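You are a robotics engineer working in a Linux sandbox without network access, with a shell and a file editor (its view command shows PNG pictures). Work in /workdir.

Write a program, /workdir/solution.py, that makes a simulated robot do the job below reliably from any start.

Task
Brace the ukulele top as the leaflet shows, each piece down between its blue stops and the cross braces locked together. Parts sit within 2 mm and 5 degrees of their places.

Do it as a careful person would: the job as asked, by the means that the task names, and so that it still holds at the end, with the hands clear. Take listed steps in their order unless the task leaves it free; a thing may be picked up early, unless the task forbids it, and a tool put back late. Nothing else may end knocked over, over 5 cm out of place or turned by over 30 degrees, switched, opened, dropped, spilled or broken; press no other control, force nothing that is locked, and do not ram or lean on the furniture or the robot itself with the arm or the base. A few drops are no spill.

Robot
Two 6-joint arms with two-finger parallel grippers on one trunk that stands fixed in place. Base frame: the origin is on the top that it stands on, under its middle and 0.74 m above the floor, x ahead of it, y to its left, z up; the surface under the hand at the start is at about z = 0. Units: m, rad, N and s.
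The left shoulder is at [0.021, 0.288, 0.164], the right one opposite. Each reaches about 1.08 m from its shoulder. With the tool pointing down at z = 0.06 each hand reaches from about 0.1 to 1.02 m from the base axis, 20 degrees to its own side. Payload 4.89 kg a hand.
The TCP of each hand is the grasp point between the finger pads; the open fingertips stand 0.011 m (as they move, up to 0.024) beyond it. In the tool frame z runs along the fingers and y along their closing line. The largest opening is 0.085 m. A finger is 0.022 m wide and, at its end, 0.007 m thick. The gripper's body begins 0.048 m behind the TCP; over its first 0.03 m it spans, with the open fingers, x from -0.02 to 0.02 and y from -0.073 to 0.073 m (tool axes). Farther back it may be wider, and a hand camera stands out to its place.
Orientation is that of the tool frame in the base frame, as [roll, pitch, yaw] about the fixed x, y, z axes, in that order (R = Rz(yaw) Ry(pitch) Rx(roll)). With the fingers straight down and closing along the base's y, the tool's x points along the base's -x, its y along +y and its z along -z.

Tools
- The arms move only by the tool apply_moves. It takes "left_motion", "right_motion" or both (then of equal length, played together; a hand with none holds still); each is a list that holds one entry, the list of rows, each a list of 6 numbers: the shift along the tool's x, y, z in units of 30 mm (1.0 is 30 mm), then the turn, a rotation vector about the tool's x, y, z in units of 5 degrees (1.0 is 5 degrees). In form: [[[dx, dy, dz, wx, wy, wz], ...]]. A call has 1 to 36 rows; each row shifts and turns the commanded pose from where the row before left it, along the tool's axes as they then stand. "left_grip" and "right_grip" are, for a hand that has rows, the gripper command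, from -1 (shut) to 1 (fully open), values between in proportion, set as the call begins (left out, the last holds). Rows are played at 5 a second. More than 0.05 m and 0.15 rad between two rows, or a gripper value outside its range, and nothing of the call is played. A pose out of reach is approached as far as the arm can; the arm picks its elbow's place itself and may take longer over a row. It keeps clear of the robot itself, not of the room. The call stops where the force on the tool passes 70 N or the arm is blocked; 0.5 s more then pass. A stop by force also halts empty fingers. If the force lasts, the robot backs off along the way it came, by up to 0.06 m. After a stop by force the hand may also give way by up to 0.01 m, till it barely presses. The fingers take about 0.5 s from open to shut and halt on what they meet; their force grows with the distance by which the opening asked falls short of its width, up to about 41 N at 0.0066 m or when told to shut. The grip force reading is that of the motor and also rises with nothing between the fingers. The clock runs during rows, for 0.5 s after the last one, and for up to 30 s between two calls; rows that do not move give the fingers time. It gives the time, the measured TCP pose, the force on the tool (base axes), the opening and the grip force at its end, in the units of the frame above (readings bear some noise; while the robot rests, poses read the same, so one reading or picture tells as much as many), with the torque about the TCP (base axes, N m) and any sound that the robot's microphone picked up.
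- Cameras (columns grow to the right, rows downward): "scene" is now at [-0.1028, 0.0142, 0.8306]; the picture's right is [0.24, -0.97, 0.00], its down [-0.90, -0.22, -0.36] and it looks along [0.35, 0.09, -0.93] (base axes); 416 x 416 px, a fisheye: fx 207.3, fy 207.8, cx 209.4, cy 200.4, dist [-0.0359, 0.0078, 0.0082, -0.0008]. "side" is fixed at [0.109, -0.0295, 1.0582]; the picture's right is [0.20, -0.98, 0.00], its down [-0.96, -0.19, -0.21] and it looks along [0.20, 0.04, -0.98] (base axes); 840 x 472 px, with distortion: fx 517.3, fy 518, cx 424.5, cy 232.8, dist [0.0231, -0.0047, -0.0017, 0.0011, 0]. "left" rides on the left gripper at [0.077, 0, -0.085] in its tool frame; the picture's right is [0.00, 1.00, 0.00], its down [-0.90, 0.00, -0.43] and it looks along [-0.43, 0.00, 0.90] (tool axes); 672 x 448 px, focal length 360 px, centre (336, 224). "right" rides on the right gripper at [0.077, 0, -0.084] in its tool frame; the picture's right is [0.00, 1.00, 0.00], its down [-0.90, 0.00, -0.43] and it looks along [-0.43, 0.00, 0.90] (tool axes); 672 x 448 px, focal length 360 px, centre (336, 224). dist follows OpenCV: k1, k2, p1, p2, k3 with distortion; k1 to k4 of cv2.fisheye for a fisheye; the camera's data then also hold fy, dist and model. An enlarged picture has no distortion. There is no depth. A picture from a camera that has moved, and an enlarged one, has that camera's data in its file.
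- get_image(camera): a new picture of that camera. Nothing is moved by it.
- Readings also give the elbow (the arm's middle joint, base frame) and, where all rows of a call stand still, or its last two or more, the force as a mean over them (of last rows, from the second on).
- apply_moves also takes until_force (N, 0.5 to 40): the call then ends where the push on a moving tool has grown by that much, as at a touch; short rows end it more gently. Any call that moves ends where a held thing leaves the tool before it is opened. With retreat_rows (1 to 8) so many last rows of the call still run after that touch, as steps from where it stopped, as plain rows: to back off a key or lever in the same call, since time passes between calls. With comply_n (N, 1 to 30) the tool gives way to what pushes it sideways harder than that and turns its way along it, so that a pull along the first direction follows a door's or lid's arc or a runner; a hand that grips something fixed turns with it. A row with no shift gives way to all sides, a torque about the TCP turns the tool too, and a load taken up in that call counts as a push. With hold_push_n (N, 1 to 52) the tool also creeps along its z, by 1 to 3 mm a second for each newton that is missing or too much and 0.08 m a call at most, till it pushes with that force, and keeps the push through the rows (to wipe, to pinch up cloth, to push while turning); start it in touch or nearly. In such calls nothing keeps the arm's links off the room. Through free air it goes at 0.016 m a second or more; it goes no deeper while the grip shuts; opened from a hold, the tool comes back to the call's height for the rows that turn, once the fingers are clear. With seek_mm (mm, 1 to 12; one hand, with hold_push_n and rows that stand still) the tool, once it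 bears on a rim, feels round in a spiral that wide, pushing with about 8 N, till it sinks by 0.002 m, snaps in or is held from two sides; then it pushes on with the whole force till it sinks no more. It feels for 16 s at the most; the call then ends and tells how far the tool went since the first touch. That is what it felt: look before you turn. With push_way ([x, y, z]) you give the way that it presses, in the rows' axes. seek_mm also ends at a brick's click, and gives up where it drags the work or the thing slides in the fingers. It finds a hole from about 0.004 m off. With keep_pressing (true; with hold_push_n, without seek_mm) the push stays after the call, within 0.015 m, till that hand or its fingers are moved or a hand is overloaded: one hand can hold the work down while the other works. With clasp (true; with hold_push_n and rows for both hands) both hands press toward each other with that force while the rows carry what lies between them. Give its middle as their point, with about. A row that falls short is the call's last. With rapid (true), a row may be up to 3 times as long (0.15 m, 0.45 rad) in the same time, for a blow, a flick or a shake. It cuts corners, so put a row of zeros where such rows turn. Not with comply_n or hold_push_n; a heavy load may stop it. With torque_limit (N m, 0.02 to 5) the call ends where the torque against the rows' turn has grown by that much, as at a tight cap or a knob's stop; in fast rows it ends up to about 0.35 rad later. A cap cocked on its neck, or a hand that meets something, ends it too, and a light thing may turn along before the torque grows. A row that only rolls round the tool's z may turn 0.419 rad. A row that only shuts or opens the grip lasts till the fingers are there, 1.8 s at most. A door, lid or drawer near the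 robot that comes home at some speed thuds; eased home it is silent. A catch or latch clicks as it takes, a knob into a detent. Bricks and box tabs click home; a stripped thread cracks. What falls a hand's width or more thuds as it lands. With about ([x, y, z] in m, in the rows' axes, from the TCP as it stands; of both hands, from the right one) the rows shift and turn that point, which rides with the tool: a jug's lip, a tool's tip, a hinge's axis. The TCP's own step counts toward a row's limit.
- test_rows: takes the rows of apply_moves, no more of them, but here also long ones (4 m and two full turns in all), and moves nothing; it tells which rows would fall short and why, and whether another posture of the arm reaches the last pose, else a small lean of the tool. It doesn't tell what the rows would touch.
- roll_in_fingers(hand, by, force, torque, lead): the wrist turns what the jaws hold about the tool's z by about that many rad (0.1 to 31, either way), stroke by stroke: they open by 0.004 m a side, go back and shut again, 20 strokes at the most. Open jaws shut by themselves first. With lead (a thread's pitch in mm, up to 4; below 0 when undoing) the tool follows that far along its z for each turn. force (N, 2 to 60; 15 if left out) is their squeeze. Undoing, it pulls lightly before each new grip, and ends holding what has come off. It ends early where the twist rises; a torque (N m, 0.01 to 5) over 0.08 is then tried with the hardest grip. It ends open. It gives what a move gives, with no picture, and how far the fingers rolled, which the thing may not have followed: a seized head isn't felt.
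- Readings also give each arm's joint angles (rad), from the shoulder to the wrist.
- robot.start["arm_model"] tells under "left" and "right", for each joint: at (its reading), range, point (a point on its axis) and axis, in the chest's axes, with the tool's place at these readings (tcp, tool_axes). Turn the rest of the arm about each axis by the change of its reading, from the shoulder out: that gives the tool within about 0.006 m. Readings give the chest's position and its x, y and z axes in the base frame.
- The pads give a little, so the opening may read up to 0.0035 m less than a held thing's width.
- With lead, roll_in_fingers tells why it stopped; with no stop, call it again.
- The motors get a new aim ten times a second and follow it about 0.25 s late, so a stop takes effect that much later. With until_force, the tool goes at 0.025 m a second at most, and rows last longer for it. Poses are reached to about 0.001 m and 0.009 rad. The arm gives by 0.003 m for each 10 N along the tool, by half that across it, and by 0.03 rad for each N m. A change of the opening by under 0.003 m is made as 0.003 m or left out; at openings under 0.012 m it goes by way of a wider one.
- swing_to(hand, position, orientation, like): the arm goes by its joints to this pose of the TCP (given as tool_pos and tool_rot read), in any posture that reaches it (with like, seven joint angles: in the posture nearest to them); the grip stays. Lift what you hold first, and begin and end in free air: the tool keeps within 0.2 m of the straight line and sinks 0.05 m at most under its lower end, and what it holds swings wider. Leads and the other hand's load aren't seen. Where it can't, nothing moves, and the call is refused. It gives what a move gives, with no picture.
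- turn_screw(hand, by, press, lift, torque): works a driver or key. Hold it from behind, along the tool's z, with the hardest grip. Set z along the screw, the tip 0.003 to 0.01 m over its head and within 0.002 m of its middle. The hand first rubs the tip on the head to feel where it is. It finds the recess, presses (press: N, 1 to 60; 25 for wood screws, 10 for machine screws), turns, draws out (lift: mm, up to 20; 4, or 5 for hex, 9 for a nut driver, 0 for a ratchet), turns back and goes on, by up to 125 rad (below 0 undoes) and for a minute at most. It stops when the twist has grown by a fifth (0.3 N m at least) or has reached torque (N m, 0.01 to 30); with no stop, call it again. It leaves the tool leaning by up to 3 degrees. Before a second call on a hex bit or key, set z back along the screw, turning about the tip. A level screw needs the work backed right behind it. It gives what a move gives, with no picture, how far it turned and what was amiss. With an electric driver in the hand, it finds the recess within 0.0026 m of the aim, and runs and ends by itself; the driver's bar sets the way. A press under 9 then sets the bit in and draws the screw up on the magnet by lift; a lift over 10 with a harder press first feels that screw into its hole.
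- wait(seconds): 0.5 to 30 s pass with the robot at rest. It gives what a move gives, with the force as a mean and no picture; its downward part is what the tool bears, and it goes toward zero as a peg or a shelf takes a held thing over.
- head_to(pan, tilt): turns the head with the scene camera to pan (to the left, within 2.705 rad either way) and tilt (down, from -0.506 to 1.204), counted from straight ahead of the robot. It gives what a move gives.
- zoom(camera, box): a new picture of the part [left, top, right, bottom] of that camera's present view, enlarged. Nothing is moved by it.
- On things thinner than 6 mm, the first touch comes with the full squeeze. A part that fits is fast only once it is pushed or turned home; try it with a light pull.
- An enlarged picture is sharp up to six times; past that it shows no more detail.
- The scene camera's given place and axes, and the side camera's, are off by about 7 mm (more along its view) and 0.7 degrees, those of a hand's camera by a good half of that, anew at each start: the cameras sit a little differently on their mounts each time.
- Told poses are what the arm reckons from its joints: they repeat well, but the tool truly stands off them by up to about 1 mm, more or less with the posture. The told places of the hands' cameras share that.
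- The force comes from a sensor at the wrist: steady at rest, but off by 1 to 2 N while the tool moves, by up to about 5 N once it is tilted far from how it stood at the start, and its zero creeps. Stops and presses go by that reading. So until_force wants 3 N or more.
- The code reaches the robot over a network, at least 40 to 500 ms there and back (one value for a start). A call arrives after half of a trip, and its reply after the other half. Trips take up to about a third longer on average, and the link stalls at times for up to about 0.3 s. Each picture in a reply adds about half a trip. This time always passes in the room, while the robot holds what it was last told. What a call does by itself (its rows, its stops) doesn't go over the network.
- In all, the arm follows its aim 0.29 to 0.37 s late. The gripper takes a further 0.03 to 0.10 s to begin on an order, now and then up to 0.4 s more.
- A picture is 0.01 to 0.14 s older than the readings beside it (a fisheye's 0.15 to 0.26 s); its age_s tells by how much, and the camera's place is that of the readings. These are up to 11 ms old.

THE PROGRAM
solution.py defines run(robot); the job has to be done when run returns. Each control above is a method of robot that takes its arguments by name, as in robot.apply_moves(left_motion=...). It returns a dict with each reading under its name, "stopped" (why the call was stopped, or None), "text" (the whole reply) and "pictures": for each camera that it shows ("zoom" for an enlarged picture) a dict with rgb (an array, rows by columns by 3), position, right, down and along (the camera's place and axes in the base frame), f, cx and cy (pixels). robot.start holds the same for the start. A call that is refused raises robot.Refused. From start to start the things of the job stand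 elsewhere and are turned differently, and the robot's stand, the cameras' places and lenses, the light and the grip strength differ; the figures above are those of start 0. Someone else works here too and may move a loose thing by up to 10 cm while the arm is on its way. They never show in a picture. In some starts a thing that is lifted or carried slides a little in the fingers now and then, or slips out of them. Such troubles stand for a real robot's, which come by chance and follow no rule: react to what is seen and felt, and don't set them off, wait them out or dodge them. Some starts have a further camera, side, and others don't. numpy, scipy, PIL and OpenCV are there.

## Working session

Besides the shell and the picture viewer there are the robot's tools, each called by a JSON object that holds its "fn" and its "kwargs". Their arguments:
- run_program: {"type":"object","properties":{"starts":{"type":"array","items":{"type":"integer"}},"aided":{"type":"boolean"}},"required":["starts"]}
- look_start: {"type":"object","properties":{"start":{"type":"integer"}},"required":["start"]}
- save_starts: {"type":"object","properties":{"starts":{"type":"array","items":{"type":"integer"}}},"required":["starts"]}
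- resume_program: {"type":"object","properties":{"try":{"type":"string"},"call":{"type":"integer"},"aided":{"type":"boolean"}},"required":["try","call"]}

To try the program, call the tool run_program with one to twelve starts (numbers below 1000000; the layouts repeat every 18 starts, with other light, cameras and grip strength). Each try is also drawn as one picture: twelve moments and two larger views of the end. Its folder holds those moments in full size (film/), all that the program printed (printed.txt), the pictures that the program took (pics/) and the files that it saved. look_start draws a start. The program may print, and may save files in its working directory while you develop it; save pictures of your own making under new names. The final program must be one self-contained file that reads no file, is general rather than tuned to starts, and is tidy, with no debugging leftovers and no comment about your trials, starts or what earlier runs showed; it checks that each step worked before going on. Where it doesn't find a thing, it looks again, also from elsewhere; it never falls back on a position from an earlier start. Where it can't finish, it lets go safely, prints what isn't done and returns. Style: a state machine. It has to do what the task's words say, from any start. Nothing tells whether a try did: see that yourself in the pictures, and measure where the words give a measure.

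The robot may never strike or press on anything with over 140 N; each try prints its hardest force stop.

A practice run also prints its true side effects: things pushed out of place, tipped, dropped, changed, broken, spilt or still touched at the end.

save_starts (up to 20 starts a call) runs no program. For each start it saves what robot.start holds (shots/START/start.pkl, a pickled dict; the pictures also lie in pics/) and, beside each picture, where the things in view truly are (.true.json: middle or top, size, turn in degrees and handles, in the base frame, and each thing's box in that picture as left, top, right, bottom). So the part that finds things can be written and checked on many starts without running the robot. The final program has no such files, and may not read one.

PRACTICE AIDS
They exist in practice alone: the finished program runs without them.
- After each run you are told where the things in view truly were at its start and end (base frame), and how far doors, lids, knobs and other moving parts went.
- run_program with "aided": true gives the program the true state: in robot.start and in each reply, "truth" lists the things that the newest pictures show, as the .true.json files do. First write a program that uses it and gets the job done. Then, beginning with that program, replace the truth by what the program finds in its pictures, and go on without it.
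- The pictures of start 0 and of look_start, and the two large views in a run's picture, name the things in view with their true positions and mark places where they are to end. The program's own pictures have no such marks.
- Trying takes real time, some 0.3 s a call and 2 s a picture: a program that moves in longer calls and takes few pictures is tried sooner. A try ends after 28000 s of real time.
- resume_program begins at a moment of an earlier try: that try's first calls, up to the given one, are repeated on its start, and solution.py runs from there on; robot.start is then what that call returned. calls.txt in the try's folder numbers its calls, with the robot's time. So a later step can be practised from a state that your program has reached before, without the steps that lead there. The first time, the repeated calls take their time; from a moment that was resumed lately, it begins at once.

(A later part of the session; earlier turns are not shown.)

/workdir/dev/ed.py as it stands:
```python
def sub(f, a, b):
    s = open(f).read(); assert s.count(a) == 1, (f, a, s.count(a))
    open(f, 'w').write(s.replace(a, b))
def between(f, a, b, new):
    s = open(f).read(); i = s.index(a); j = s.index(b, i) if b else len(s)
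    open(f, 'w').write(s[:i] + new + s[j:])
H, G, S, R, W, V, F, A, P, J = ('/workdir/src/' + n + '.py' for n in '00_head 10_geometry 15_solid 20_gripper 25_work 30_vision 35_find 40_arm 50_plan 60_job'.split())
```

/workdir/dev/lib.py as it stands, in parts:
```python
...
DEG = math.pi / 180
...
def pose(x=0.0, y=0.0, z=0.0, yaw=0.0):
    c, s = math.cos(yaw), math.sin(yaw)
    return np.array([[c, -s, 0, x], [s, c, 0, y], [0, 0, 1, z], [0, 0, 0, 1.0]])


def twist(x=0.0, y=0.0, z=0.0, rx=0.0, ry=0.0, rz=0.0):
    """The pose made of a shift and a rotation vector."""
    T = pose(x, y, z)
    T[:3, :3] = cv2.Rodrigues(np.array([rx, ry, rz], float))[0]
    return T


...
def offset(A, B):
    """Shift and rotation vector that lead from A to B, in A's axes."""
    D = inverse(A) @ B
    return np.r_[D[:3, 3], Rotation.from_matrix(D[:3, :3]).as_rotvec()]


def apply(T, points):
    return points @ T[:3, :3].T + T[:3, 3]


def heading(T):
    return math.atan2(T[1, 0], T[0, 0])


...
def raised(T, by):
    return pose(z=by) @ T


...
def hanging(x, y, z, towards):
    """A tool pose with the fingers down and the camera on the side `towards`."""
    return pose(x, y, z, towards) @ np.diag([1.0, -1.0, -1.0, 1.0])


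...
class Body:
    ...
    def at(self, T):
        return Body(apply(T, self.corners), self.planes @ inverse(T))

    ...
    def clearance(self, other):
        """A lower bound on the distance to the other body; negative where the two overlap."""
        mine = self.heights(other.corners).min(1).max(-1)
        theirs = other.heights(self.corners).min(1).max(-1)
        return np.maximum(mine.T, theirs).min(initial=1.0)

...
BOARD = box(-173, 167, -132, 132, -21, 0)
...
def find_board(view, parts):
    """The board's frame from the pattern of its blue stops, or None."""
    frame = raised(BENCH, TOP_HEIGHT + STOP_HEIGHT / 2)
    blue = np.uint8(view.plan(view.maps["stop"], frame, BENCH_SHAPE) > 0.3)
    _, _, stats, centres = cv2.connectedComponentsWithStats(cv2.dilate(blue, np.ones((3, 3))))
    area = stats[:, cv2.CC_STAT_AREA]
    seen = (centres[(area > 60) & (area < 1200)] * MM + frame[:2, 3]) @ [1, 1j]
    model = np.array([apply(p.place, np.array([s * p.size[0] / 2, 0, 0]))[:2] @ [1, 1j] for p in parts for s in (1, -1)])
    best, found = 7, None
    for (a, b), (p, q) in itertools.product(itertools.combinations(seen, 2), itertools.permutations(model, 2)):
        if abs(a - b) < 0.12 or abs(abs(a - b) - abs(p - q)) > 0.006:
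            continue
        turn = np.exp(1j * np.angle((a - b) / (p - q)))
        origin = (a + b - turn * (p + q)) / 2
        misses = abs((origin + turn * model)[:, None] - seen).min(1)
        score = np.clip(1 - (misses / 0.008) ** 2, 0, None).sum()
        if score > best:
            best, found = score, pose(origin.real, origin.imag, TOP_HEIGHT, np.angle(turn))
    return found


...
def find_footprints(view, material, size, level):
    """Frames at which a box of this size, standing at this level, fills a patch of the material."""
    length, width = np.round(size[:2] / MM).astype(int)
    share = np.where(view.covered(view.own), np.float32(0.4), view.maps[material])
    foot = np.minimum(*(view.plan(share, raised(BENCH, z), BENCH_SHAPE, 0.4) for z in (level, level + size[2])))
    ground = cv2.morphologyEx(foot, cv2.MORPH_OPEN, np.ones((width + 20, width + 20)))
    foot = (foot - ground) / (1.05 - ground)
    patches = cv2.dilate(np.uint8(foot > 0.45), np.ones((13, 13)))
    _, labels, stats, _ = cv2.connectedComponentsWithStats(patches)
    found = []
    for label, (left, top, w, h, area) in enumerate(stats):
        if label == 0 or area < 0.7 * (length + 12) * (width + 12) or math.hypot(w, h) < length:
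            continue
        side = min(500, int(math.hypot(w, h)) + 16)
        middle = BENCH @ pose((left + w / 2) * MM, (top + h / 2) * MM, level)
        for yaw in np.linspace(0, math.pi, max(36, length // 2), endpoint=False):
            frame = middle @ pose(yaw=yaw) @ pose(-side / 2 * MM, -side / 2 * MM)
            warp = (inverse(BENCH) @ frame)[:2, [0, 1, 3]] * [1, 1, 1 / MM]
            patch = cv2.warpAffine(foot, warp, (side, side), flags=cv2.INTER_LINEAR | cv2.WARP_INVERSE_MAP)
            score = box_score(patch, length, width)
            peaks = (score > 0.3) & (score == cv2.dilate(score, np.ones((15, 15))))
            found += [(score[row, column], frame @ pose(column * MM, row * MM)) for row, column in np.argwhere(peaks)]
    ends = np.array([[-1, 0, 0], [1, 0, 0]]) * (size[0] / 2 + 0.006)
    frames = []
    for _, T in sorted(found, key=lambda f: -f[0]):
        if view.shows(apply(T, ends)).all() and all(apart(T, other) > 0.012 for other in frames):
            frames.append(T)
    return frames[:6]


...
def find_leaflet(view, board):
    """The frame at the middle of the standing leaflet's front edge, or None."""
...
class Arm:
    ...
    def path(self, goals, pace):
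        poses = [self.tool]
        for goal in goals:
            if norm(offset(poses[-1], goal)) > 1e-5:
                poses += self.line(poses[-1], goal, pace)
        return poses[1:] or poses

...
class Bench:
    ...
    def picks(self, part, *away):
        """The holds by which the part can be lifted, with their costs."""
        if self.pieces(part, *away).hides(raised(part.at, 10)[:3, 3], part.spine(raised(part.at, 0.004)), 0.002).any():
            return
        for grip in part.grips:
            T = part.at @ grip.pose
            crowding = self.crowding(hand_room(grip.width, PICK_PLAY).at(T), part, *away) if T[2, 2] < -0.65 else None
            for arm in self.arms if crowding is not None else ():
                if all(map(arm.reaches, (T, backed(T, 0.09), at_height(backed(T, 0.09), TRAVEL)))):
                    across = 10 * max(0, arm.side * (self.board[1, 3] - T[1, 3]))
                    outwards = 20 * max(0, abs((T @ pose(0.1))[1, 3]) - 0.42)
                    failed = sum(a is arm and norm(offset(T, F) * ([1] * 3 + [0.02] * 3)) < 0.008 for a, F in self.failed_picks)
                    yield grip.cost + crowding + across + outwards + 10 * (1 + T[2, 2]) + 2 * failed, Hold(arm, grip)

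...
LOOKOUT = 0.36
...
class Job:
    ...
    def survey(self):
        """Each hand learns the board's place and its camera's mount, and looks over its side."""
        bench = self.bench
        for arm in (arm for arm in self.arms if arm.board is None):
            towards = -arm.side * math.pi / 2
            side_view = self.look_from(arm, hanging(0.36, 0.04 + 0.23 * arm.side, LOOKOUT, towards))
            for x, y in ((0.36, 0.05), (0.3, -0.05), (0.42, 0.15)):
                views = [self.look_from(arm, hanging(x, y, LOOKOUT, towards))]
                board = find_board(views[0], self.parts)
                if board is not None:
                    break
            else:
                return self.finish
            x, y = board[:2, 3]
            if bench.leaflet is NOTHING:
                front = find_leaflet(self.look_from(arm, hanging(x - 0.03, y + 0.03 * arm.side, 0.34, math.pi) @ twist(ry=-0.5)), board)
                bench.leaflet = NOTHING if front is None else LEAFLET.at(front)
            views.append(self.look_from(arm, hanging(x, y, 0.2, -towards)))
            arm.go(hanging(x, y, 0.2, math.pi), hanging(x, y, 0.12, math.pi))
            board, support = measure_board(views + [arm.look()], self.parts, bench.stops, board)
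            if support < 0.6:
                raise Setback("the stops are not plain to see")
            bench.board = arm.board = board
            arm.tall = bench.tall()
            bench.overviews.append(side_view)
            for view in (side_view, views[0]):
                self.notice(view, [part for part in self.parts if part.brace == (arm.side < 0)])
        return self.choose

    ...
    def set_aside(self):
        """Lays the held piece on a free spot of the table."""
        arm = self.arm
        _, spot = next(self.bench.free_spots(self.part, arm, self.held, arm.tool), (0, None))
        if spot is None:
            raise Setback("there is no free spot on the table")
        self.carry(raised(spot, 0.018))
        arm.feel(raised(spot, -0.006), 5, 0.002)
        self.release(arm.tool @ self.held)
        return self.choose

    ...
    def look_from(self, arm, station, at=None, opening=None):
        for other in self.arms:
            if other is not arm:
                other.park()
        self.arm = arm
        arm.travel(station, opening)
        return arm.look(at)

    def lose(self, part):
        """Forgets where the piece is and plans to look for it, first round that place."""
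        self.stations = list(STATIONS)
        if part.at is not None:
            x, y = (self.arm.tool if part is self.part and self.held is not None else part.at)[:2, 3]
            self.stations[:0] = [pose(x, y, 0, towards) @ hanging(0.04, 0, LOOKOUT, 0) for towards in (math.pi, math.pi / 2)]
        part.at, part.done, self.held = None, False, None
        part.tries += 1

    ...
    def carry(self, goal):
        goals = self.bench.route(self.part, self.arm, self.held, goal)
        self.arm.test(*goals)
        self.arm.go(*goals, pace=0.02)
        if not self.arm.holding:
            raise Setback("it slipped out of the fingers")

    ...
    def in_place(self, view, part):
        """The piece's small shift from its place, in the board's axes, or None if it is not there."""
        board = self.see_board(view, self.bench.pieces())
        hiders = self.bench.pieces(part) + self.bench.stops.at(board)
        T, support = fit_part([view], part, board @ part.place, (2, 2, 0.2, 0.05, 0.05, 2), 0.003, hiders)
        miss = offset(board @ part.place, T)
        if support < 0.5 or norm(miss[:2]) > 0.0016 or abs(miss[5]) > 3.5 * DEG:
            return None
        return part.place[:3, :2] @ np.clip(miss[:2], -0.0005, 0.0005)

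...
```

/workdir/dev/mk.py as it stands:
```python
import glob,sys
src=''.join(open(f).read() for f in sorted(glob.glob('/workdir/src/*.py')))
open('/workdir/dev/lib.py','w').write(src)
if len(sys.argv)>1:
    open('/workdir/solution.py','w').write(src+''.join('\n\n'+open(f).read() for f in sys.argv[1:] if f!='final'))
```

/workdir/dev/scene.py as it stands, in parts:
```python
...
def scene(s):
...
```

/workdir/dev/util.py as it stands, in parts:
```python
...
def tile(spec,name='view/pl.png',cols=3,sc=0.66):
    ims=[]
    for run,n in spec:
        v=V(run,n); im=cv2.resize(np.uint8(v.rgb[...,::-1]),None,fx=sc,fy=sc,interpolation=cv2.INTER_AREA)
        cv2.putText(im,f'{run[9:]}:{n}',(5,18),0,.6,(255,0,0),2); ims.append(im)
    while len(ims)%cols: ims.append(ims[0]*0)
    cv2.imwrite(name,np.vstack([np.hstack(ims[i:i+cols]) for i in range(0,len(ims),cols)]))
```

{"fn": "run_program", "kwargs": {"starts": [8,9,10,11,12,13]}}

```text
start 8: the program ran to its end; ended at 1600 s after 652 calls; force stops 0; side effects: none; picture: runs/029_start8/film.png
truly, at the start (base frame, m): lower cross brace middle [0.336, -0.205, 0.008], turned 10.0 degrees; upper cross brace middle [0.381, -0.306, 0.008], turned -18.0 degrees; straight brace middle [0.535, -0.133, 0.008], turned -87.0 degrees; bridge plate middle [0.371, 0.251, 0.012], turned -80.0 degrees; ukulele neck block middle [0.212, 0.248, 0.026], turned 115.0 degrees; ukulele end block middle [0.507, 0.272, 0.029], turned -71.0 degrees; leaflet middle [0.677, 0.091, 0.133], turned -85.0 degrees; bridge plate rest middle [0.371, 0.251, 0.005], turned -80.0 degrees; wing nut middle [0.418, -0.39, 0.009], turned -54.0 degrees; wing nut middle [0.368, -0.39, 0.009], turned -66.0 degrees; drilled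 fretboard middle [0.528, -0.62, 0.015], turned -90.0 degrees; fretboard rest middle [0.503, -0.62, 0.006], turned -90.0 degrees; truss rod middle [0.465, -0.62, 0.017], turned -90.0 degrees
truly, at the end (base frame, m): lower cross brace middle [0.384, 0.0, 0.029], turned -45.0 degrees; upper cross brace middle [0.351, 0.0, 0.029], turned -135.0 degrees; straight brace middle [0.368, 0.118, 0.028], turned -180.0 degrees; bridge plate middle [0.368, -0.058, 0.023], turned 0.0 degrees; ukulele neck block middle [0.368, 0.16, 0.047], turned -180.0 degrees; ukulele end block middle [0.368, -0.125, 0.05], turned -180.0 degrees; leaflet middle [0.446, 0.72, 0.133], turned -90.0 degrees; truss rod middle [0.465, -0.62, 0.017], turned -90.0 degrees; wing nut middle [0.418, -0.39, 0.009], turned -54.0 degrees; drilled fretboard middle [0.528, -0.62, 0.015], turned -90.0 degrees; wing nut middle [0.368, -0.39, 0.009], turned -66.0 degrees; fretboard rest middle [0.503, -0.62, 0.006], turned -90.0 degrees; scrap tray middle [0.253, 0.47, 0.015], turned -90.0 degrees; strap thumb nut middle [0.146, 0.602, 0.069], turned -90.0 degrees; bridge plate rest middle [0.371, 0.251, 0.005], turned -80.0 degrees
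bridge plate, seat: forced drop
lower cross brace, seat: forced drop
upper cross brace, seat: forced drop
upper cross brace, check: it does not lie between its stops
straight brace, seat: forced drop
end block, seat: forced drop
neck block, seat: forced drop
neck block, recover: stopped in row 4 (left hand): the held thing left the tool; the commanded pose is now the measured one
The top is braced.

start 9: the program ran to its end; ended at 895 s after 390 calls; force stops 0; side effects: none; picture: runs/029_start9/film.png
truly, at the start (base frame, m): lower cross brace middle [0.425, -0.138, 0.008], turned 7.0 degrees; upper cross brace middle [0.376, -0.214, 0.008], turned -17.0 degrees; straight brace middle [0.628, -0.187, 0.008], turned 28.0 degrees; bridge plate middle [0.391, 0.297, 0.012], turned -75.0 degrees; ukulele neck block middle [0.29, 0.307, 0.026], turned 161.0 degrees; ukulele end block middle [0.461, 0.344, 0.029], turned -87.0 degrees; leaflet middle [0.698, 0.108, 0.133], turned -91.0 degrees; bridge plate rest middle [0.391, 0.297, 0.005], turned -75.0 degrees; wing nut middle [0.418, -0.34, 0.009], turned -54.0 degrees; wing nut middle [0.368, -0.34, 0.009], turned -66.0 degrees; drilled fretboard middle [0.528, -0.57, 0.015], turned -90.0 degrees; fretboard rest middle [0.503, -0.57, 0.006], turned -90.0 degrees; truss rod middle [0.465, -0.57, 0.017], turned -90.0 degrees; wing nut middle [0.318, -0.34, 0.009], turned -78.0 degrees
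truly, at the end (base frame, m): lower cross brace middle [0.384, 0.05, 0.029], turned -45.0 degrees; upper cross brace middle [0.351, 0.05, 0.029], turned -135.0 degrees; straight brace middle [0.367, 0.168, 0.028], turned 0.0 degrees; bridge plate middle [0.368, -0.008, 0.023], turned 0.0 degrees; ukulele neck block middle [0.368, 0.21, 0.047], turned 180.0 degrees; ukulele end block middle [0.368, -0.076, 0.05], turned 180.0 degrees; truss rod middle [0.465, -0.57, 0.017], turned -90.0 degrees; drilled fretboard middle [0.528, -0.57, 0.015], turned -90.0 degrees; fretboard rest middle [0.503, -0.57, 0.006], turned -90.0 degrees; leaflet middle [0.446, 0.77, 0.133], turned -90.0 degrees; wing nut middle [0.418, -0.34, 0.009], turned -54.0 degrees; wing nut middle [0.368, -0.34, 0.009], turned -66.0 degrees; scrap tray middle [0.253, 0.52, 0.015], turned -90.0 degrees; wing nut middle [0.318, -0.34, 0.009], turned -78.0 degrees; bridge plate rest middle [0.391, 0.297, 0.005], turned -75.0 degrees; wing nut middle [0.268, -0.34, 0.009], turned -90.0 degrees
bridge plate, seat: forced drop
lower cross brace, seat: forced drop
upper cross brace, seat: forced drop
end block, seat: forced drop
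The top is braced.

start 10: the program ran to its end; ended at 1190 s after 533 calls; force stops 1, the hardest at 70 N; side effects: none; picture: runs/029_start10/film.png
truly, at the start (base frame, m): lower cross brace middle [0.32, -0.108, 0.008], turned -2.0 degrees; upper cross brace middle [0.327, -0.193, 0.008], turned -29.0 degrees; straight brace middle [0.532, -0.156, 0.008], turned 14.0 degrees; bridge plate middle [0.27, 0.36, 0.012], turned -92.0 degrees; ukulele neck block middle [0.334, 0.472, 0.026], turned -15.0 degrees; ukulele end block middle [0.364, 0.362, 0.029], turned -89.0 degrees; leaflet middle [0.622, 0.178, 0.133], turned -93.0 degrees; bridge plate rest middle [0.27, 0.36, 0.005], turned -92.0 degrees; scrap tray middle [0.203, 0.57, 0.015], turned -90.0 degrees; wing nut middle [0.368, -0.29, 0.009], turned -54.0 degrees
truly, at the end (base frame, m): lower cross brace middle [0.335, 0.099, 0.029], turned -45.0 degrees; upper cross brace middle [0.302, 0.1, 0.029], turned -135.0 degrees; straight brace middle [0.318, 0.218, 0.028], turned 180.0 degrees; bridge plate middle [0.318, 0.042, 0.023], turned -180.0 degrees; ukulele neck block middle [0.318, 0.26, 0.047], turned 0.0 degrees; ukulele end block middle [0.318, -0.026, 0.05], turned 0.0 degrees; truss rod middle [0.415, -0.52, 0.017], turned -90.0 degrees; drilled fretboard middle [0.478, -0.52, 0.015], turned -90.0 degrees; fretboard rest middle [0.453, -0.52, 0.006], turned -90.0 degrees; leaflet middle [0.642, -0.68, 0.133], turned -90.0 degrees; wing nut middle [0.368, -0.29, 0.009], turned -54.0 degrees; bridge plate rest middle [0.27, 0.36, 0.005], turned -92.0 degrees; leaflet middle [0.397, 0.82, 0.133], turned -90.0 degrees; wing nut middle [0.318, -0.29,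 0.009], turned -66.0 degrees; scrap tray middle [0.203, 0.57, 0.015], turned -90.0 degrees; wing nut middle [0.268, -0.29, 0.009], turned -78.0 degrees
bridge plate, seat: forced drop
bridge plate, pick: it does not sit right in the fingers
lower cross brace, seat: forced drop
upper cross brace, seat: forced drop
straight brace, seat: forced drop
end block, seat: forced drop
end block, hand_over: the fingers did not shut on it
end block, seat: it does not sit right in the fingers
The top is braced.

start 11: the program ran to its end; ended at 970 s after 456 calls; force stops 0; side effects: none; picture: runs/029_start11/film.png
truly, at the start (base frame, m): lower cross brace middle [0.404, -0.127, 0.008], turned -3.0 degrees; upper cross brace middle [0.357, -0.214, 0.008], turned 11.0 degrees; straight brace middle [0.526, -0.211, 0.008], turned 136.0 degrees; bridge plate middle [0.33, 0.309, 0.012], turned -61.0 degrees; ukulele neck block middle [0.519, 0.31, 0.026], turned -82.0 degrees; ukulele end block middle [0.451, 0.319, 0.029], turned -84.0 degrees; leaflet middle [0.692, 0.07, 0.133], turned -90.0 degrees; bridge plate rest middle [0.33, 0.309, 0.005], turned -61.0 degrees; wing nut middle [0.418, -0.34, 0.009], turned -54.0 degrees; wing nut middle [0.368, -0.34, 0.009], turned -66.0 degrees; wing nut middle [0.318, -0.34, 0.009], turned -78.0 degrees
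truly, at the end (base frame, m): lower cross brace middle [0.384, 0.05, 0.029], turned -45.0 degrees; upper cross brace middle [0.351, 0.049, 0.029], turned -135.0 degrees; straight brace middle [0.368, 0.168, 0.028], turned 180.0 degrees; bridge plate middle [0.368, -0.008, 0.023], turned -180.0 degrees; ukulele neck block middle [0.368, 0.21, 0.047], turned 0.0 degrees; ukulele end block middle [0.368, -0.076, 0.05], turned 0.0 degrees; truss rod middle [0.465, -0.57, 0.017], turned -90.0 degrees; drilled fretboard middle [0.528, -0.57, 0.015], turned -90.0 degrees; fretboard rest middle [0.503, -0.57, 0.006], turned -90.0 degrees; wing nut middle [0.418, -0.34, 0.009], turned -54.0 degrees; leaflet middle [0.447, 0.77, 0.133], turned -90.0 degrees; wing nut middle [0.368, -0.34, 0.009], turned -66.0 degrees; scrap tray middle [0.253, 0.52, 0.015], turned -90.0 degrees; wing nut middle [0.318, -0.34, 0.009], turned -78.0 degrees; bridge plate rest middle [0.33, 0.309, 0.005], turned -61.0 degrees; wing nut middle [0.268, -0.34, 0.009], turned -90.0 degrees
bridge plate, seat: forced drop
bridge plate, pick: it does not sit right in the fingers
lower cross brace, seat: forced drop
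upper cross brace, seat: forced drop
straight brace, seat: forced drop
straight brace, pick: it does not sit right in the fingers
straight brace, pick: the fingers did not shut on it
neck block, seat: forced drop
The top is braced.

start 12: the program ran to its end; ended at 1061 s after 457 calls; force stops 0; side effects: none; picture: runs/029_start12/film.png
truly, at the start (base frame, m): lower cross brace middle [0.347, -0.143, 0.008], turned -180.0 degrees; upper cross brace middle [0.273, -0.198, 0.008], turned 1.0 degrees; straight brace middle [0.587, -0.241, 0.008], turned 56.0 degrees; bridge plate middle [0.343, 0.333, 0.012], turned -79.0 degrees; ukulele neck block middle [0.35, 0.425, 0.026], turned -47.0 degrees; ukulele end block middle [0.469, 0.291, 0.029], turned -70.0 degrees; leaflet middle [0.663, 0.115, 0.133], turned -87.0 degrees; wing nut middle [0.418, -0.34, 0.009], turned -54.0 degrees; bridge plate rest middle [0.343, 0.333, 0.005], turned -79.0 degrees; wing nut middle [0.368, -0.34, 0.009], turned -66.0 degrees; wing nut middle [0.318, -0.34, 0.009], turned -78.0 degrees
truly, at the end (base frame, m): lower cross brace middle [0.384, 0.05, 0.029], turned -45.0 degrees; upper cross brace middle [0.352, 0.05, 0.029], turned -135.0 degrees; straight brace middle [0.368, 0.168, 0.028], turned -180.0 degrees; bridge plate middle [0.368, -0.008, 0.023], turned -180.0 degrees; ukulele neck block middle [0.368, 0.21, 0.047], turned 0.0 degrees; ukulele end block middle [0.368, -0.076, 0.05], turned 0.0 degrees; truss rod middle [0.465, -0.57, 0.017], turned -90.0 degrees; drilled fretboard middle [0.528, -0.57, 0.015], turned -90.0 degrees; fretboard rest middle [0.503, -0.57, 0.006], turned -90.0 degrees; leaflet middle [0.447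, 0.77, 0.133], turned -90.0 degrees; wing nut middle [0.418, -0.34, 0.009], turned -54.0 degrees; wing nut middle [0.368, -0.34, 0.009], turned -66.0 degrees; scrap tray middle [0.253, 0.52, 0.015], turned -90.0 degrees; bridge plate rest middle [0.343, 0.333, 0.005], turned -79.0 degrees; wing nut middle [0.318, -0.34, 0.009], turned -78.0 degrees; wing nut middle [0.268, -0.34, 0.009], turned -90.0 degrees
bridge plate, seat: stopped in row 18 (left hand): the held thing left the tool; the commanded pose is now the measured one
lower cross brace, seat: forced drop
upper cross brace, seat: forced drop
straight brace, seat: forced drop
straight brace, set_aside: stopped in row 18 (right hand): the held thing left the tool; the commanded pose is now the measured one
end block, seat: forced drop
neck block, seat: forced drop
The top is braced.

start 13: the program ran to its end; ended at 1142 s after 433 calls; force stops 0; side effects: none; picture: runs/029_start13/film.png
truly, at the start (base frame, m): lower cross brace middle [0.36, -0.138, 0.008], turned -5.0 degrees; upper cross brace middle [0.326, -0.223, 0.008], turned 15.0 degrees; straight brace middle [0.529, -0.246, 0.008], turned 145.0 degrees; bridge plate middle [0.333, 0.333, 0.012], turned -122.0 degrees; ukulele neck block middle [0.497, 0.319, 0.026], turned 141.0 degrees; ukulele end block middle [0.438, 0.329, 0.029], turned -96.0 degrees; leaflet middle [0.661, 0.1, 0.133], turned -94.0 degrees; wing nut middle [0.418, -0.34, 0.009], turned -54.0 degrees; wing nut middle [0.368, -0.34, 0.009], turned -66.0 degrees; bridge plate rest middle [0.333, 0.333, 0.005], turned -122.0 degrees; wing nut middle [0.318, -0.34, 0.009], turned -78.0 degrees; wing nut middle [0.268, -0.34, 0.009], turned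 -90.0 degrees
truly, at the end (base frame, m): lower cross brace middle [0.384, 0.05, 0.029], turned -45.0 degrees; upper cross brace middle [0.351, 0.05, 0.029], turned -135.0 degrees; straight brace middle [0.368, 0.168, 0.028], turned -180.0 degrees; bridge plate middle [0.368, -0.008, 0.023], turned -180.0 degrees; ukulele neck block middle [0.368, 0.21, 0.047], turned 180.0 degrees; ukulele end block middle [0.368, -0.076, 0.05], turned -180.0 degrees; truss rod middle [0.465, -0.57, 0.017], turned -90.0 degrees; drilled fretboard middle [0.528, -0.57, 0.015], turned -90.0 degrees; fretboard rest middle [0.503, -0.57, 0.006], turned -90.0 degrees; leaflet middle [0.447, 0.77, 0.133], turned -90.0 degrees; wing nut middle [0.418, -0.34, 0.009], turned -54.0 degrees; wing nut middle [0.368, -0.34, 0.009], turned -66.0 degrees; scrap tray middle [0.253, 0.52, 0.015], turned -90.0 degrees; bridge plate rest middle [0.333, 0.333, 0.005], turned -122.0 degrees; wing nut middle [0.318, -0.34, 0.009], turned -78.0 degrees; wing nut middle [0.268, -0.34, 0.009], turned -90.0 degrees
lower cross brace, seat: forced drop
upper cross brace, seat: forced drop
straight brace, seat: forced drop
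straight brace, pick: the fingers did not shut on it
straight brace, recover: stopped in row 3 (right hand): the held thing left the tool; the commanded pose is now the measured one
neck block, pick: the fingers did not shut on it
neck block, seat: forced drop
The top is braced.
```

```bash
cd /workdir; grep 'FORCE ' runs/029*/log.txt; grep -n -i 'force on\|passed\|blocked' runs/029_start10/log.txt | grep -v 'changed' | head; echo; grep -n -B30 -A6 'end block hand_over' runs/029_start10/log.txt | cut -c1-210
```

```text
218:  #172 t407 r [376.7 57.7 48.7 -44.9] e[-0.2 0.2 -7.9 0.0 -0.0 0.1] F[-1.0 0.5 0.4] M[-0.3 -1.0 -0.1] w8.1 g38 row 12 (right hand): the force on the tool change
227:  #178 t422 r [307.7 126.8 60.7 -44.9] e[-0.1 0.3 -5.1 -0.1 0.2 0.1] F[-0.8 -0.6 2.8] M[0.7 -0.9 0.1] w0.0 g29 row 18 (right hand): the force on the tool change
231:  #181 t429 r [362.5 72.3 60.8 -44.9] e[-0.4 0.0 -5.3 -0.1 -0.0 0.1] F[-0.8 0.5 0.8] M[-1.2 -0.9 0.2] w0.0 g29 row 18 (right hand): the force on the tool change
301:  #231 t522 r [290.0 87.2 56.0 -135.0] e[-0.5 -0.4 -14.9 0.0 -0.1 0.0] F[-0.6 -0.4 1.9] M[0.6 -0.8 0.0] w8.1 g38 row 13 (right hand): the force on the tool change
315:  #240 t540 r [290.2 86.8 47.9 -135.0] e[-0.7 -0.2 -7.1 0.0 -0.4 -0.0] F[-0.9 -0.2 1.4] M[-0.5 -0.8 0.1] w8.1 g39 row 19 (right hand): the force on the tool change
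324:  #246 t554 r [330.3 126.5 60.7 -135.1] e[0.3 -0.3 -5.1 0.1 -0.1 0.0] F[-0.6 0.2 2.5] M[-0.3 -0.9 0.1] w0.0 g31 row 17 (right hand): the force on the tool change
328:  #249 t562 r [275.4 71.9 60.7 -135.0] e[0.1 -0.1 -5.2 -0.3 0.0 -0.1] F[-0.1 -0.6 1.5] M[0.9 -0.4 0.2] w0.0 g31 row 17 (right hand): the force on the tool change
385:  #293 t657 r [437.2 -143.7 25.3 -163.9] e[-0.0 -0.2 -5.7 -0.3 -0.0 0.2] F[-0.5 -0.1 1.9] M[-0.1 -0.9 0.1] w14.8 g39 row 13 (right hand): the force on the tool change
499:  #383 t838 r [357.1 -163.4 24.2 -0.0] e[2.0 -0.1 -7.9 0.1 0.2 0.1] F[-0.4 -0.5 0.8] M[0.4 -0.1 0.6] w58.0 g39 row 13 (right hand): the force on the tool change
533:  #414 t924 r [336.4 -163.3 35.7 -170.0] e[0.6 0.3 -19.8 0.1 0.0 0.0] F[-0.9 -0.3 1.6] M[0.4 -1.1 0.1] w46.8 g1 row 6 (right hand): the force on the tool passed 

497-== set_aside end block t827 call380 cpu149
498-  #382 t835 r [357.1 -163.5 40.1 0.0] e[0.0 0.0 -0.1 0.1 -0.3 0.1] F[-0.3 -0.2 0.7] M[0.0 0.2 0.2] w58.0 g39 
499-  #383 t838 r [357.1 -163.4 24.2 -0.0] e[2.0 -0.1 -7.9 0.1 0.2 0.1] F[-0.4 -0.5 0.8] M[0.4 -0.1 0.6] w58.0 g39 row 13 (right hand): the force on the tool change
500-  #384 t840 r [357.2 -163.4 24.2 -0.0] e[0.1 0.0 0.0 0.0 0.0 0.0] F[0.1 -0.7 0.5] M[0.8 0.4 0.5] w66.8 g0 
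501-  #385 t842 r [340.5 -163.2 92.1 -0.0] e[0.5 -0.3 0.1 -0.0 0.0 0.0] F[-0.9 0.2 -0.2] M[-0.5 -1.2 -0.2] w66.8 g0 
502-== study end block t842 call385 cpu150
503-  #387 t847 r [418.9 47.2 329.4 0.0] e[-0.6 -0.8 0.6 -0.1 -0.1 0.0] F[-0.4 -0.7 -0.1] M[0.8 -0.5 0.1] w66.8 g0 
504-  #388 pic v088 right
505-  #391 t860 r [420.4 -374.1 328.7 0.0] e[0.7 0.5 1.3 0.1 -0.2 0.0] F[-0.5 0.2 0.4] M[-0.6 -0.4 0.3] w66.8 g0 
506-  #392 pic v089 right
507-   measure end block ([375.6 -193.4 6.6 180.0]^90 1.00)
508-== decide end block t860 call392 cpu151
509-   plan (5.30 right [18.0 14.9 29.0 0.0]^90 58.00 left [-23.9 0.0 61.9 0.0]^166 [337.2 -119.9 90.1 -169.8]^47 None)
510-== pick end block t860 call392 cpu167
511-  #395 t886 r [358.0 -164.6 111.8 179.8] e[-0.4 -0.2 -0.3 0.1 -0.3 0.2] F[-1.1 -0.8 0.3] M[1.0 -1.2 0.2] w70.9 g0 
512-  #396 pic v090 right
513-    fit mahogany [-4.7 -0.9 -0.2 0.0 -0.0 -0.1] 1.00
514-  #397 t888 r [361.9 -163.1 62.4 -179.8] e[0.4 0.3 0.0 -0.1 0.2 -0.3] F[-0.4 -0.8 0.5] M[1.0 -0.4 0.1] w70.9 g0 
515-  #398 t891 r [362.7 -163.5 20.7 179.7] e[-0.4 -0.1 0.5 0.4 -0.0 0.1] F[-0.2 -0.2 0.7] M[0.0 0.0 0.2] w70.9 g0 
516-  #399 t892 r [362.7 -163.5 20.9 179.7] e[0.0 -0.0 -0.2 -0.1 0.0 0.0] F[0.3 -0.7 1.6] M[0.8 0.5 0.2] w58.0 g39 
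517-  #400 pic v091 right
518-    fit mahogany [-1.0 -0.1 0.4 -0.0 0.2 -0.1] 1.00
519-== hand_over end block t892 call400 cpu167
520-  #402 t897 r [312.4 -114.2 117.4 -169.9] e[0.2 -0.3 -0.4 -0.3 -0.2 -0.0] F[-0.7 -1.9 -0.3] M[1.3 -0.5 -0.5] w57.6 g36 
521-  #404 t902 l [344.4 -10.8 200.8 179.9] e[0.8 -0.3 0.4 -0.1 0.1 0.3] F[1.0 1.0 0.0] M[-1.0 1.5 -0.9] w26.0 g0 
522-  #405 pic v092 left
523-    fit mahogany [0.0 0.0 0.0 0.0 0.0 0.0] 0.00
524-  #406 t904 l [345.8 -37.1 173.9 -179.6] e[-0.5 -0.0 0.0 0.0 0.0 -0.3] F[1.1 1.1 0.0] M[-0.9 1.6 -1.1] w26.0 g0 
525-  #407 t908 l [346.0 -73.4 137.1 -179.6] e[-0.6 0.1 -0.3 0.0 0.0 -0.3] F[0.8 0.9 -0.6] M[-1.4 1.4 -0.8] w26.0 g0 
526-  #408 t909 l [346.0 -73.4 137.1 -179.6] e[0.0 0.0 0.0 -0.2 -0.3 0.2] F[0.9 1.1 -0.2] M[-1.1 1.5 -1.0] w0.0 g32 
527:!! SETBACK end block hand_over the fingers did not shut on it
528-== recover end block t897 call408 cpu167
529-  #409 t912 l [345.9 -24.1 187.0 -179.6] e[-0.4 0.1 -0.1 0.0 -0.0 -0.0] F[1.5 0.3 -0.6] M[-0.4 2.2 -1.5] w0.0 g31 
530-  #411 t917 l [452.4 499.4 358.0 179.8] e[-2.4 -0.6 2.0 0.0 0.0 0.2] F[-0.7 -0.5 -0.3] M[0.5 -1.0 0.0] w0.0 g32 
531-== set_aside end block t897 call411 cpu167
532-  #413 t922 r [336.8 -163.6 40.5 -170.0] e[0.3 -0.1 -0.6 0.1 -0.0 0.0] F[-0.2 -0.4 2.1] M[0.0 -0.3 0.2] w58.0 g37 
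533-  #414 t924 r [336.4 -163.3 35.7 -170.0] e[0.6 0.3 -19.8 0.1 0.0 0.0] F[-0.9 -0.3 1.6] M[0.4 -1.1 0.1] w46.8 g1 row 6 (right hand): the force on the tool passed 
```

```bash
cd /workdir; grep -n -B26 -A12 'SETBACK upper cross brace check' runs/029_start8/log.txt | cut -c1-200
```

```text
312-  #241 pic v056 left
313-  #242 pic v057 left
314-    fit spruce [0.0 0.1 -0.5 0.0 0.5 -0.0] 1.00
315-    fit stop [-0.1 -0.5 0.1 -0.0 -0.0 -0.0] 0.98
316-   goal [382.7 31.3 47.5 44.9]^180 held [-0.8 0.0 -0.4 -0.2 0.4 0.6]
317-  #243 t617 l [382.8 31.3 70.0 45.2] e[0.0 0.1 -0.5 -0.1 -0.2 -0.3] F[-0.5 0.7 0.3] M[-0.9 -0.8 0.0] w8.0 g28 
318-  #244 t622 l [382.7 31.6 46.7 45.2] e[0.1 -0.3 -6.2 0.0 -0.3 -0.0] F[-0.6 0.8 1.5] M[-1.0 -0.9 0.1] w8.0 g28 row 19 (left hand): the force on the tool changed
319-   touch upper cross brace True [0.1 -0.0 -0.6] yaw 0.3
320-  #245 t624 l [382.7 31.5 46.7 45.1] e[-0.1 0.1 0.0 0.0 0.1 0.1] F[0.6 0.8 8.6] M[-1.0 -0.4 -0.1] w8.0 g28 
321-  #246 t626 l [382.2 31.7 46.7 45.1] e[-0.2 -0.5 2.3 0.0 0.0 0.0] F[0.6 0.0 4.4] M[-1.1 -1.5 -0.5] w8.0 g28 
322-   pushed upper cross brace [0.3 -0.5 -0.6] yaw 0.2
323-  #247 t627 l [382.2 31.7 45.6 45.1] e[0.0 -0.0 1.1 0.0 0.0 0.0] F[-1.1 0.8 0.6] M[-1.1 -1.5 0.2] w16.1 g0 
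324-  #248 t630 l [382.6 32.7 114.9 45.1] e[0.5 -0.3 0.7 0.0 0.0 0.0] F[-1.5 0.3 0.3] M[-0.4 -2.2 0.0] w16.1 g0 
325-== check upper cross brace t630 call248 cpu86
326-  #249 t632 l [378.4 26.9 86.0 45.1] e[-0.2 -0.2 -0.4 0.1 -0.4 0.0] F[-0.7 1.1 0.4] M[-1.5 -1.1 0.2] w0.0 g22 
327-  #250 t636 l [378.9 26.7 60.3 45.1] e[0.0 0.3 -4.7 0.2 0.1 -0.0] F[-0.5 0.1 1.0] M[-0.2 -1.0 0.1] w0.0 g18 row 17 (left hand): the force on the tool changed
328-   press True -0.26
329-  #251 t638 l [378.7 26.9 85.3 45.1] e[0.0 -0.3 0.0 0.0 -0.0 -0.0] F[-0.3 0.5 0.3] M[-0.8 -0.4 0.0] w0.0 g22 
330-  #252 t640 l [322.3 -27.5 85.2 45.1] e[-0.7 -0.5 0.3 -0.2 0.3 0.0] F[-0.2 0.7 0.4] M[-1.1 -0.5 0.0] w0.0 g22 
331-  #253 t644 l [322.7 -27.8 60.2 45.1] e[-0.7 -0.0 -4.7 0.0 -0.4 0.0] F[-1.1 0.7 1.6] M[-1.3 -1.3 0.2] w0.0 g18 row 17 (left hand): the force on the tool changed
332-   press True -0.35
333-  #254 t646 l [322.7 -27.5 85.5 45.1] e[0.2 -0.2 -0.3 0.0 0.0 0.0] F[-0.5 1.1 -0.2] M[-1.6 -0.8 0.0] w0.0 g22 
334-  #255 t648 l [382.4 32.5 115.0 45.1] e[-0.3 -0.0 -0.1 0.1 -0.0 -0.0] F[-1.3 0.5 0.4] M[-0.7 -2.0 -0.1] w16.1 g0 
335-  #256 pic v058 left
336-    fit stop [-0.2 -0.3 -0.0 0.0 -0.0 0.0] 0.98
337-    fit spruce [1.7 -0.4 -0.1 -0.0 0.0 0.1] 0.98
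338:!! SETBACK upper cross brace check it does not lie between its stops
339-== recover upper cross brace t648 call256 cpu87
340-  #257 t651 l [382.9 32.4 184.9 45.1] e[-0.2 0.4 0.1 0.1 0.1 -0.0] F[-1.2 0.3 0.0] M[-0.4 -1.8 -0.2] w16.1 g0 
341-== search upper cross brace t651 call257 cpu87
342-  #259 t658 l [310.6 -0.2 360.7 -179.9] e[0.4 0.0 -0.7 0.1 -0.5 -0.1] F[-0.1 0.7 0.2] M[-0.9 -0.2 -0.1] w16.1 g0 
343-  #260 pic v059 left
344-   sight upper cross brace [350.8 -1.2 20.8 44.3]^0
345-== study upper cross brace t658 call260 cpu90
346-  #262 t665 l [228.0 173.9 329.9 -156.0] e[-0.1 0.1 0.1 -0.2 0.3 0.3] F[-1.1 0.6 1.2] M[-0.9 -1.7 0.0] w16.1 g0 
347-  #263 pic v060 left
348-  #265 t670 l [401.6 -208.3 330.7 -155.5] e[-1.1 0.3 -0.7 0.1 -0.2 -0.2] F[-0.9 0.5 1.0] M[-0.8 -1.3 0.0] w16.1 g0 
349-  #266 pic v061 left
350-   measure upper cross brace ([351.0 -1.4 20.8 44.4]^0 0.99)
```

```bash
cd /workdir; sed -n 533,560p runs/029_start10/log.txt | cut -c1-200; cat > dev/last.py <<'E'
from util import *
tile([('029_start10',n) for n in (90,91,92,93)]+[('029_start8',55),('029_start8',58)],cols=3,sc=0.66)
E
python3 dev/last.py
```

```text
  #414 t924 r [336.4 -163.3 35.7 -170.0] e[0.6 0.3 -19.8 0.1 0.0 0.0] F[-0.9 -0.3 1.6] M[0.4 -1.1 0.1] w46.8 g1 row 6 (right hand): the force on the tool passed 
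  #415 t926 r [336.4 -163.2 106.1 -170.0] e[-0.3 -0.0 -0.4 -0.0 0.0 -0.0] F[-0.5 -0.8 0.0] M[0.9 -0.4 0.1] w46.8 g0 
== study end block t926 call415 cpu168
  #417 t931 r [214.4 1.4 329.6 -149.8] e[0.2 0.2 0.4 -0.1 0.1 -0.1] F[0.3 -1.2 0.2] M[1.6 0.7 0.1] w46.8 g0 
  #418 pic v093 right
  #420 t936 r [425.8 -361.9 330.0 -149.8] e[-0.1 -0.1 0.0 -0.1 0.2 -0.1] F[-0.8 0.3 0.4] M[-0.6 -0.8 0.1] w46.8 g0 
  #421 pic v094 right
   measure end block ([360.8 -122.2 6.6 7.3]^90 1.00)
== decide end block t936 call421 cpu169
   plan (5.30 right [18.0 14.9 29.0 0.0]^90 58.00 left [-23.9 0.0 61.9 0.0]^166 [337.2 -119.9 90.1 -169.8]^47 None)
== pick end block t936 call421 cpu185
  #423 t960 r [383.8 -148.6 111.5 7.0] e[1.5 0.1 0.0 -0.2 0.3 0.3] F[-0.2 -1.6 0.4] M[1.9 0.1 0.2] w70.9 g0 
  #424 pic v095 right
    fit mahogany [-3.0 -2.4 -0.2 0.0 -0.0 0.3] 1.00
  #425 t962 r [379.4 -151.6 62.7 7.6] e[-0.2 0.2 -0.2 0.2 0.1 -0.1] F[-0.8 -0.8 1.2] M[0.8 -0.7 0.1] w70.9 g0 
  #426 t965 r [380.1 -151.6 21.1 7.6] e[0.5 0.3 0.2 0.1 -0.2 -0.1] F[-0.6 -0.8 0.5] M[0.9 -0.5 0.0] w70.9 g0 
  #427 t966 r [380.1 -151.7 21.1 7.6] e[-0.0 0.1 -0.0 0.0 -0.1 0.0] F[-0.1 -0.4 1.1] M[0.6 0.1 0.1] w58.0 g39 
  #428 pic v096 right
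    fit mahogany [-0.9 0.1 0.5 -0.0 0.4 0.5] 1.00
== hand_over end block t966 call428 cpu185
  #431 t976 r [311.8 -113.6 117.3 -169.6] e[0.7 0.2 0.1 0.1 -0.1 -0.3] F[-0.5 -1.5 -0.6] M[1.4 -0.2 -0.2] w58.0 g38 
  #433 t982 l [345.5 -8.5 200.1 180.0] e[0.4 0.1 -0.2 -0.2 0.1 0.1] F[1.4 0.3 0.1] M[0.4 1.8 -1.3] w26.0 g0 
  #434 pic v097 left
    fit mahogany [2.5 0.0 0.3 -0.0 -0.1 0.3] 0.27
  #435 t984 l [343.0 -36.4 173.1 -179.5] e[0.2 0.1 0.5 0.3 -0.1 -0.2] F[1.0 1.0 -0.2] M[-0.9 1.5 -1.1] w26.0 g0 
  #436 t987 l [343.3 -74.1 136.5 -179.5] e[-0.2 -0.6 0.1 0.0 -0.4 0.1] F[0.8 1.2 0.4] M[-0.4 1.2 -0.9] w26.0 g0 
  #437 t988 l [343.3 -74.1 136.5 -179.5] e[0.0 0.0 0.0 -0.4 0.2 -0.2] F[1.3 2.2 0.5] M[-1.9 1.4 -0.6] w14.0 g38 
  #438 t990 r [311.9 -113.6 117.4 -169.6] e[-0.1 0.0 -0.1 -0.1 0.0 -0.0] F[-0.8 -1.0 0.2] M[0.3 -0.7 -0.6] w69.9 g0 
```

View /workdir/view/pl.png

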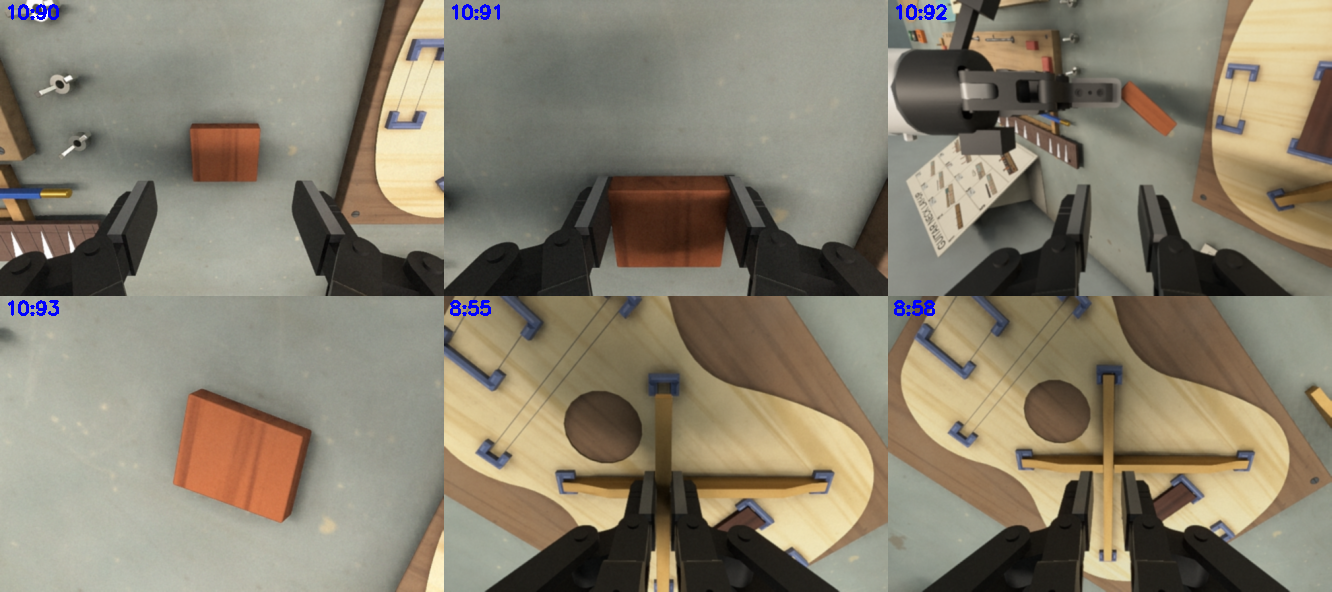

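```bash
cd /workdir; cat > /tmp/e.py <<'E'
import sys; sys.path.insert(0,'/workdir/dev')
from ed import *
sub(J,'if support < 0.5 or norm(miss[:2]) > 0.0016 or abs(miss[5]) > 3.5 * DEG:','if support < 0.5 or (abs(miss[[0, 1, 5]]) > (0.003, 0.002, 3.5 * DEG)).any():')
sub(J,'self.carry(raised(spot, 0.018))','self.carry(raised(spot, 0.03))')
sub(J,'''                front = find_leaflet(self.look_from(arm, hanging(x - 0.03, y + 0.03 * arm.side, 0.34, math.pi) @ twist(ry=-0.5)), board)
''','''                facing = hanging(x - 0.03, y + 0.03 * arm.side, 0.34, math.pi) @ twist(ry=-0.5)
                front = find_leaflet(self.look_from(arm, facing), board)
''')
sub(J,'''            self.stations[:0] = [pose(x, y, 0, towards) @ hanging(0.04, 0, LOOKOUT, 0) for towards in (math.pi, math.pi / 2)]
''','''            self.stations[:0] = [pose(x, y, 0, yaw) @ hanging(0.04, 0, LOOKOUT, 0) for yaw in (math.pi, math.pi / 2)]
''')
sub(P,'''                    failed = sum(a is arm and norm(offset(T, F) * ([1] * 3 + [0.02] * 3)) < 0.008 for a, F in self.failed_picks)
''','''                    failed = sum(norm(offset(T, F) * ([1] * 3 + [0.02] * 3)) < 0.008
                                 for hand, F in self.failed_picks if hand is arm)
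''')
sub(F,'''    model = np.array([apply(p.place, np.array([s * p.size[0] / 2, 0, 0]))[:2] @ [1, 1j] for p in parts for s in (1, -1)])
''','''    model = np.array([apply(part.place, part.size * (end, 0, 0)) for part in parts for end in (0.5, -0.5)]) @ [1, 1j, 0]
''')
sub(F,'_, labels, stats, _ = cv2.connectedComponentsWithStats(patches)','_, _, stats, _ = cv2.connectedComponentsWithStats(patches)')
E
python3 /tmp/e.py; awk 'length>120{print FILENAME":"FNR": "length}' src/*.py; python3 dev/mk.py; cat > dev/t16.py <<'E'
from scene import *
for s in range(18):
    job=scene(s); b=job.bench
    print(s, b.board[:2,3], *[ str(np.r_[(p.at[:2,3]-b.board[:2,3])*1000,heading(p.at)/DEG].round().astype(int)) for p in job.parts], round(min(p.blank.at(p.at).clearance(q.blank.at(q.at)) for p,q in itertools.combinations(job.parts,2))*1000), round(min(p.blank.at(p.at).clearance(BOARD.at(b.board)) for p in job.parts)*1000), round(min(p.blank.at(p.at).clearance(b.leaflet) for p in job.parts)*1000),round(min(p.blank.at(p.at).clearance(b.bases) for p in job.parts)*1000))
E
python3 dev/t16.py
```

```text
0 [0.32 0.02] [  9 287 -84] [ -39 -195   -3] [ -68 -299  -17] [ 196 -264  -68] [ 99 266 -70] [-92 258 115] 62 19 39 85
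1 [0.37 0.12] [-15 272 -73] [  11 -228    5] [ -36 -283   10] [ 167 -277   98] [ 165  224 -110] [233 165 -23] 34 33 29 177
2 [0.32 0.12] [  62  267 -108] [-116 -199  -17] [ -62 -281  -17] [  65 -258  -81] [ 181  242 -129] [-56 330  69] 36 21 35 86
3 [0.37 0.07] [  5 253 -78] [  22 -214   -6] [ -34 -306 -159] [ 117 -315  -86] [  90  246 -102] [-64 239 -58] 17 33 59 132
4 [0.37 0.07] [ -54  241 -103] [  28 -213   10] [ -81 -270    1] [ 239 -266  -16] [ 141  253 -105] [-143  253   19] 32 25 60 69
5 [0.37 0.07] [ 21 247 -74] [ -53 -204    3] [   9 -308  -24] [ 170 -241   57] [ 73 267 -87] [-252   87  120] 31 28 31 146
6 [0.37 0.07] [ -2 258 -96] [ -62 -223   -6] [  27 -286  -16] [ 166 -181  -91] [ 51 262 -83] [134 224 167] 28 30 45 198
7 [0.37 0.02] [-55 281 -68] [ -11 -203   -7] [ -20 -268   -2] [ 232 -284  120] [ 56 237 -97] [-121  233  -58] 49 20 27 131
8 [0.37 0.02] [  3 235 -80] [ -32 -221   10] [  13 -322  -18] [ 167 -149  -87] [139 256 -71] [-156  232  115] 54 27 37 106
9 [0.37 0.07] [ 23 231 -75] [  57 -204    7] [   8 -280  -17] [ 260 -253   28] [ 93 278 -87] [-78 241 161] 40 24 44 129
10 [0.32 0.12] [-48 244 -92] [   2 -224   -2] [   9 -309  -29] [ 214 -272   14] [ 46 246 -89] [ 16 356 -15] 33 39 92 104
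11 [0.37 0.07] [-38 243 -61] [  36 -193   -3] [ -11 -280   11] [ 158 -277  136] [ 83 253 -84] [151 244 -82] 25 17 51 149
12 [0.37 0.07] [-25 267 -79] [ -21 -209 -180] [ -95 -264    1] [ 219 -307   56] [101 225 -70] [-18 359 -47] 31 25 63 138
13 [0.37 0.07] [ -35  267 -122] [  -8 -204   -5] [ -42 -289   15] [ 161 -312  145] [ 70 263 -96] [129 253 141] 27 25 48 144
14 [0.37 0.07] [ 22 259 -87] [ -29 -196   -4] [-103 -274    0] [ 191 -274  -91] [112 238 -59] [ -79  230 -135] 58 18 61 126
15 [0.32 0.07] [-104  258 -111] [-171 -208    4] [ -37 -254    6] [ 137 -289  -65] [  93  257 -115] [181 282 171] 46 30 86 62
16 [0.37 0.07] [  7 266 -68] [ -85 -216    3] [-104 -277   15] [ 121 -311   85] [ 129  264 -107] [-73 229 119] 32 30 51 109
17 [0.37 0.07] [ -63  275 -108] [  11 -197   -1] [ -47 -308 -141] [ 140 -298   60] [ 49 299 -75] [-168  207 -113] 43 24 70 84
```

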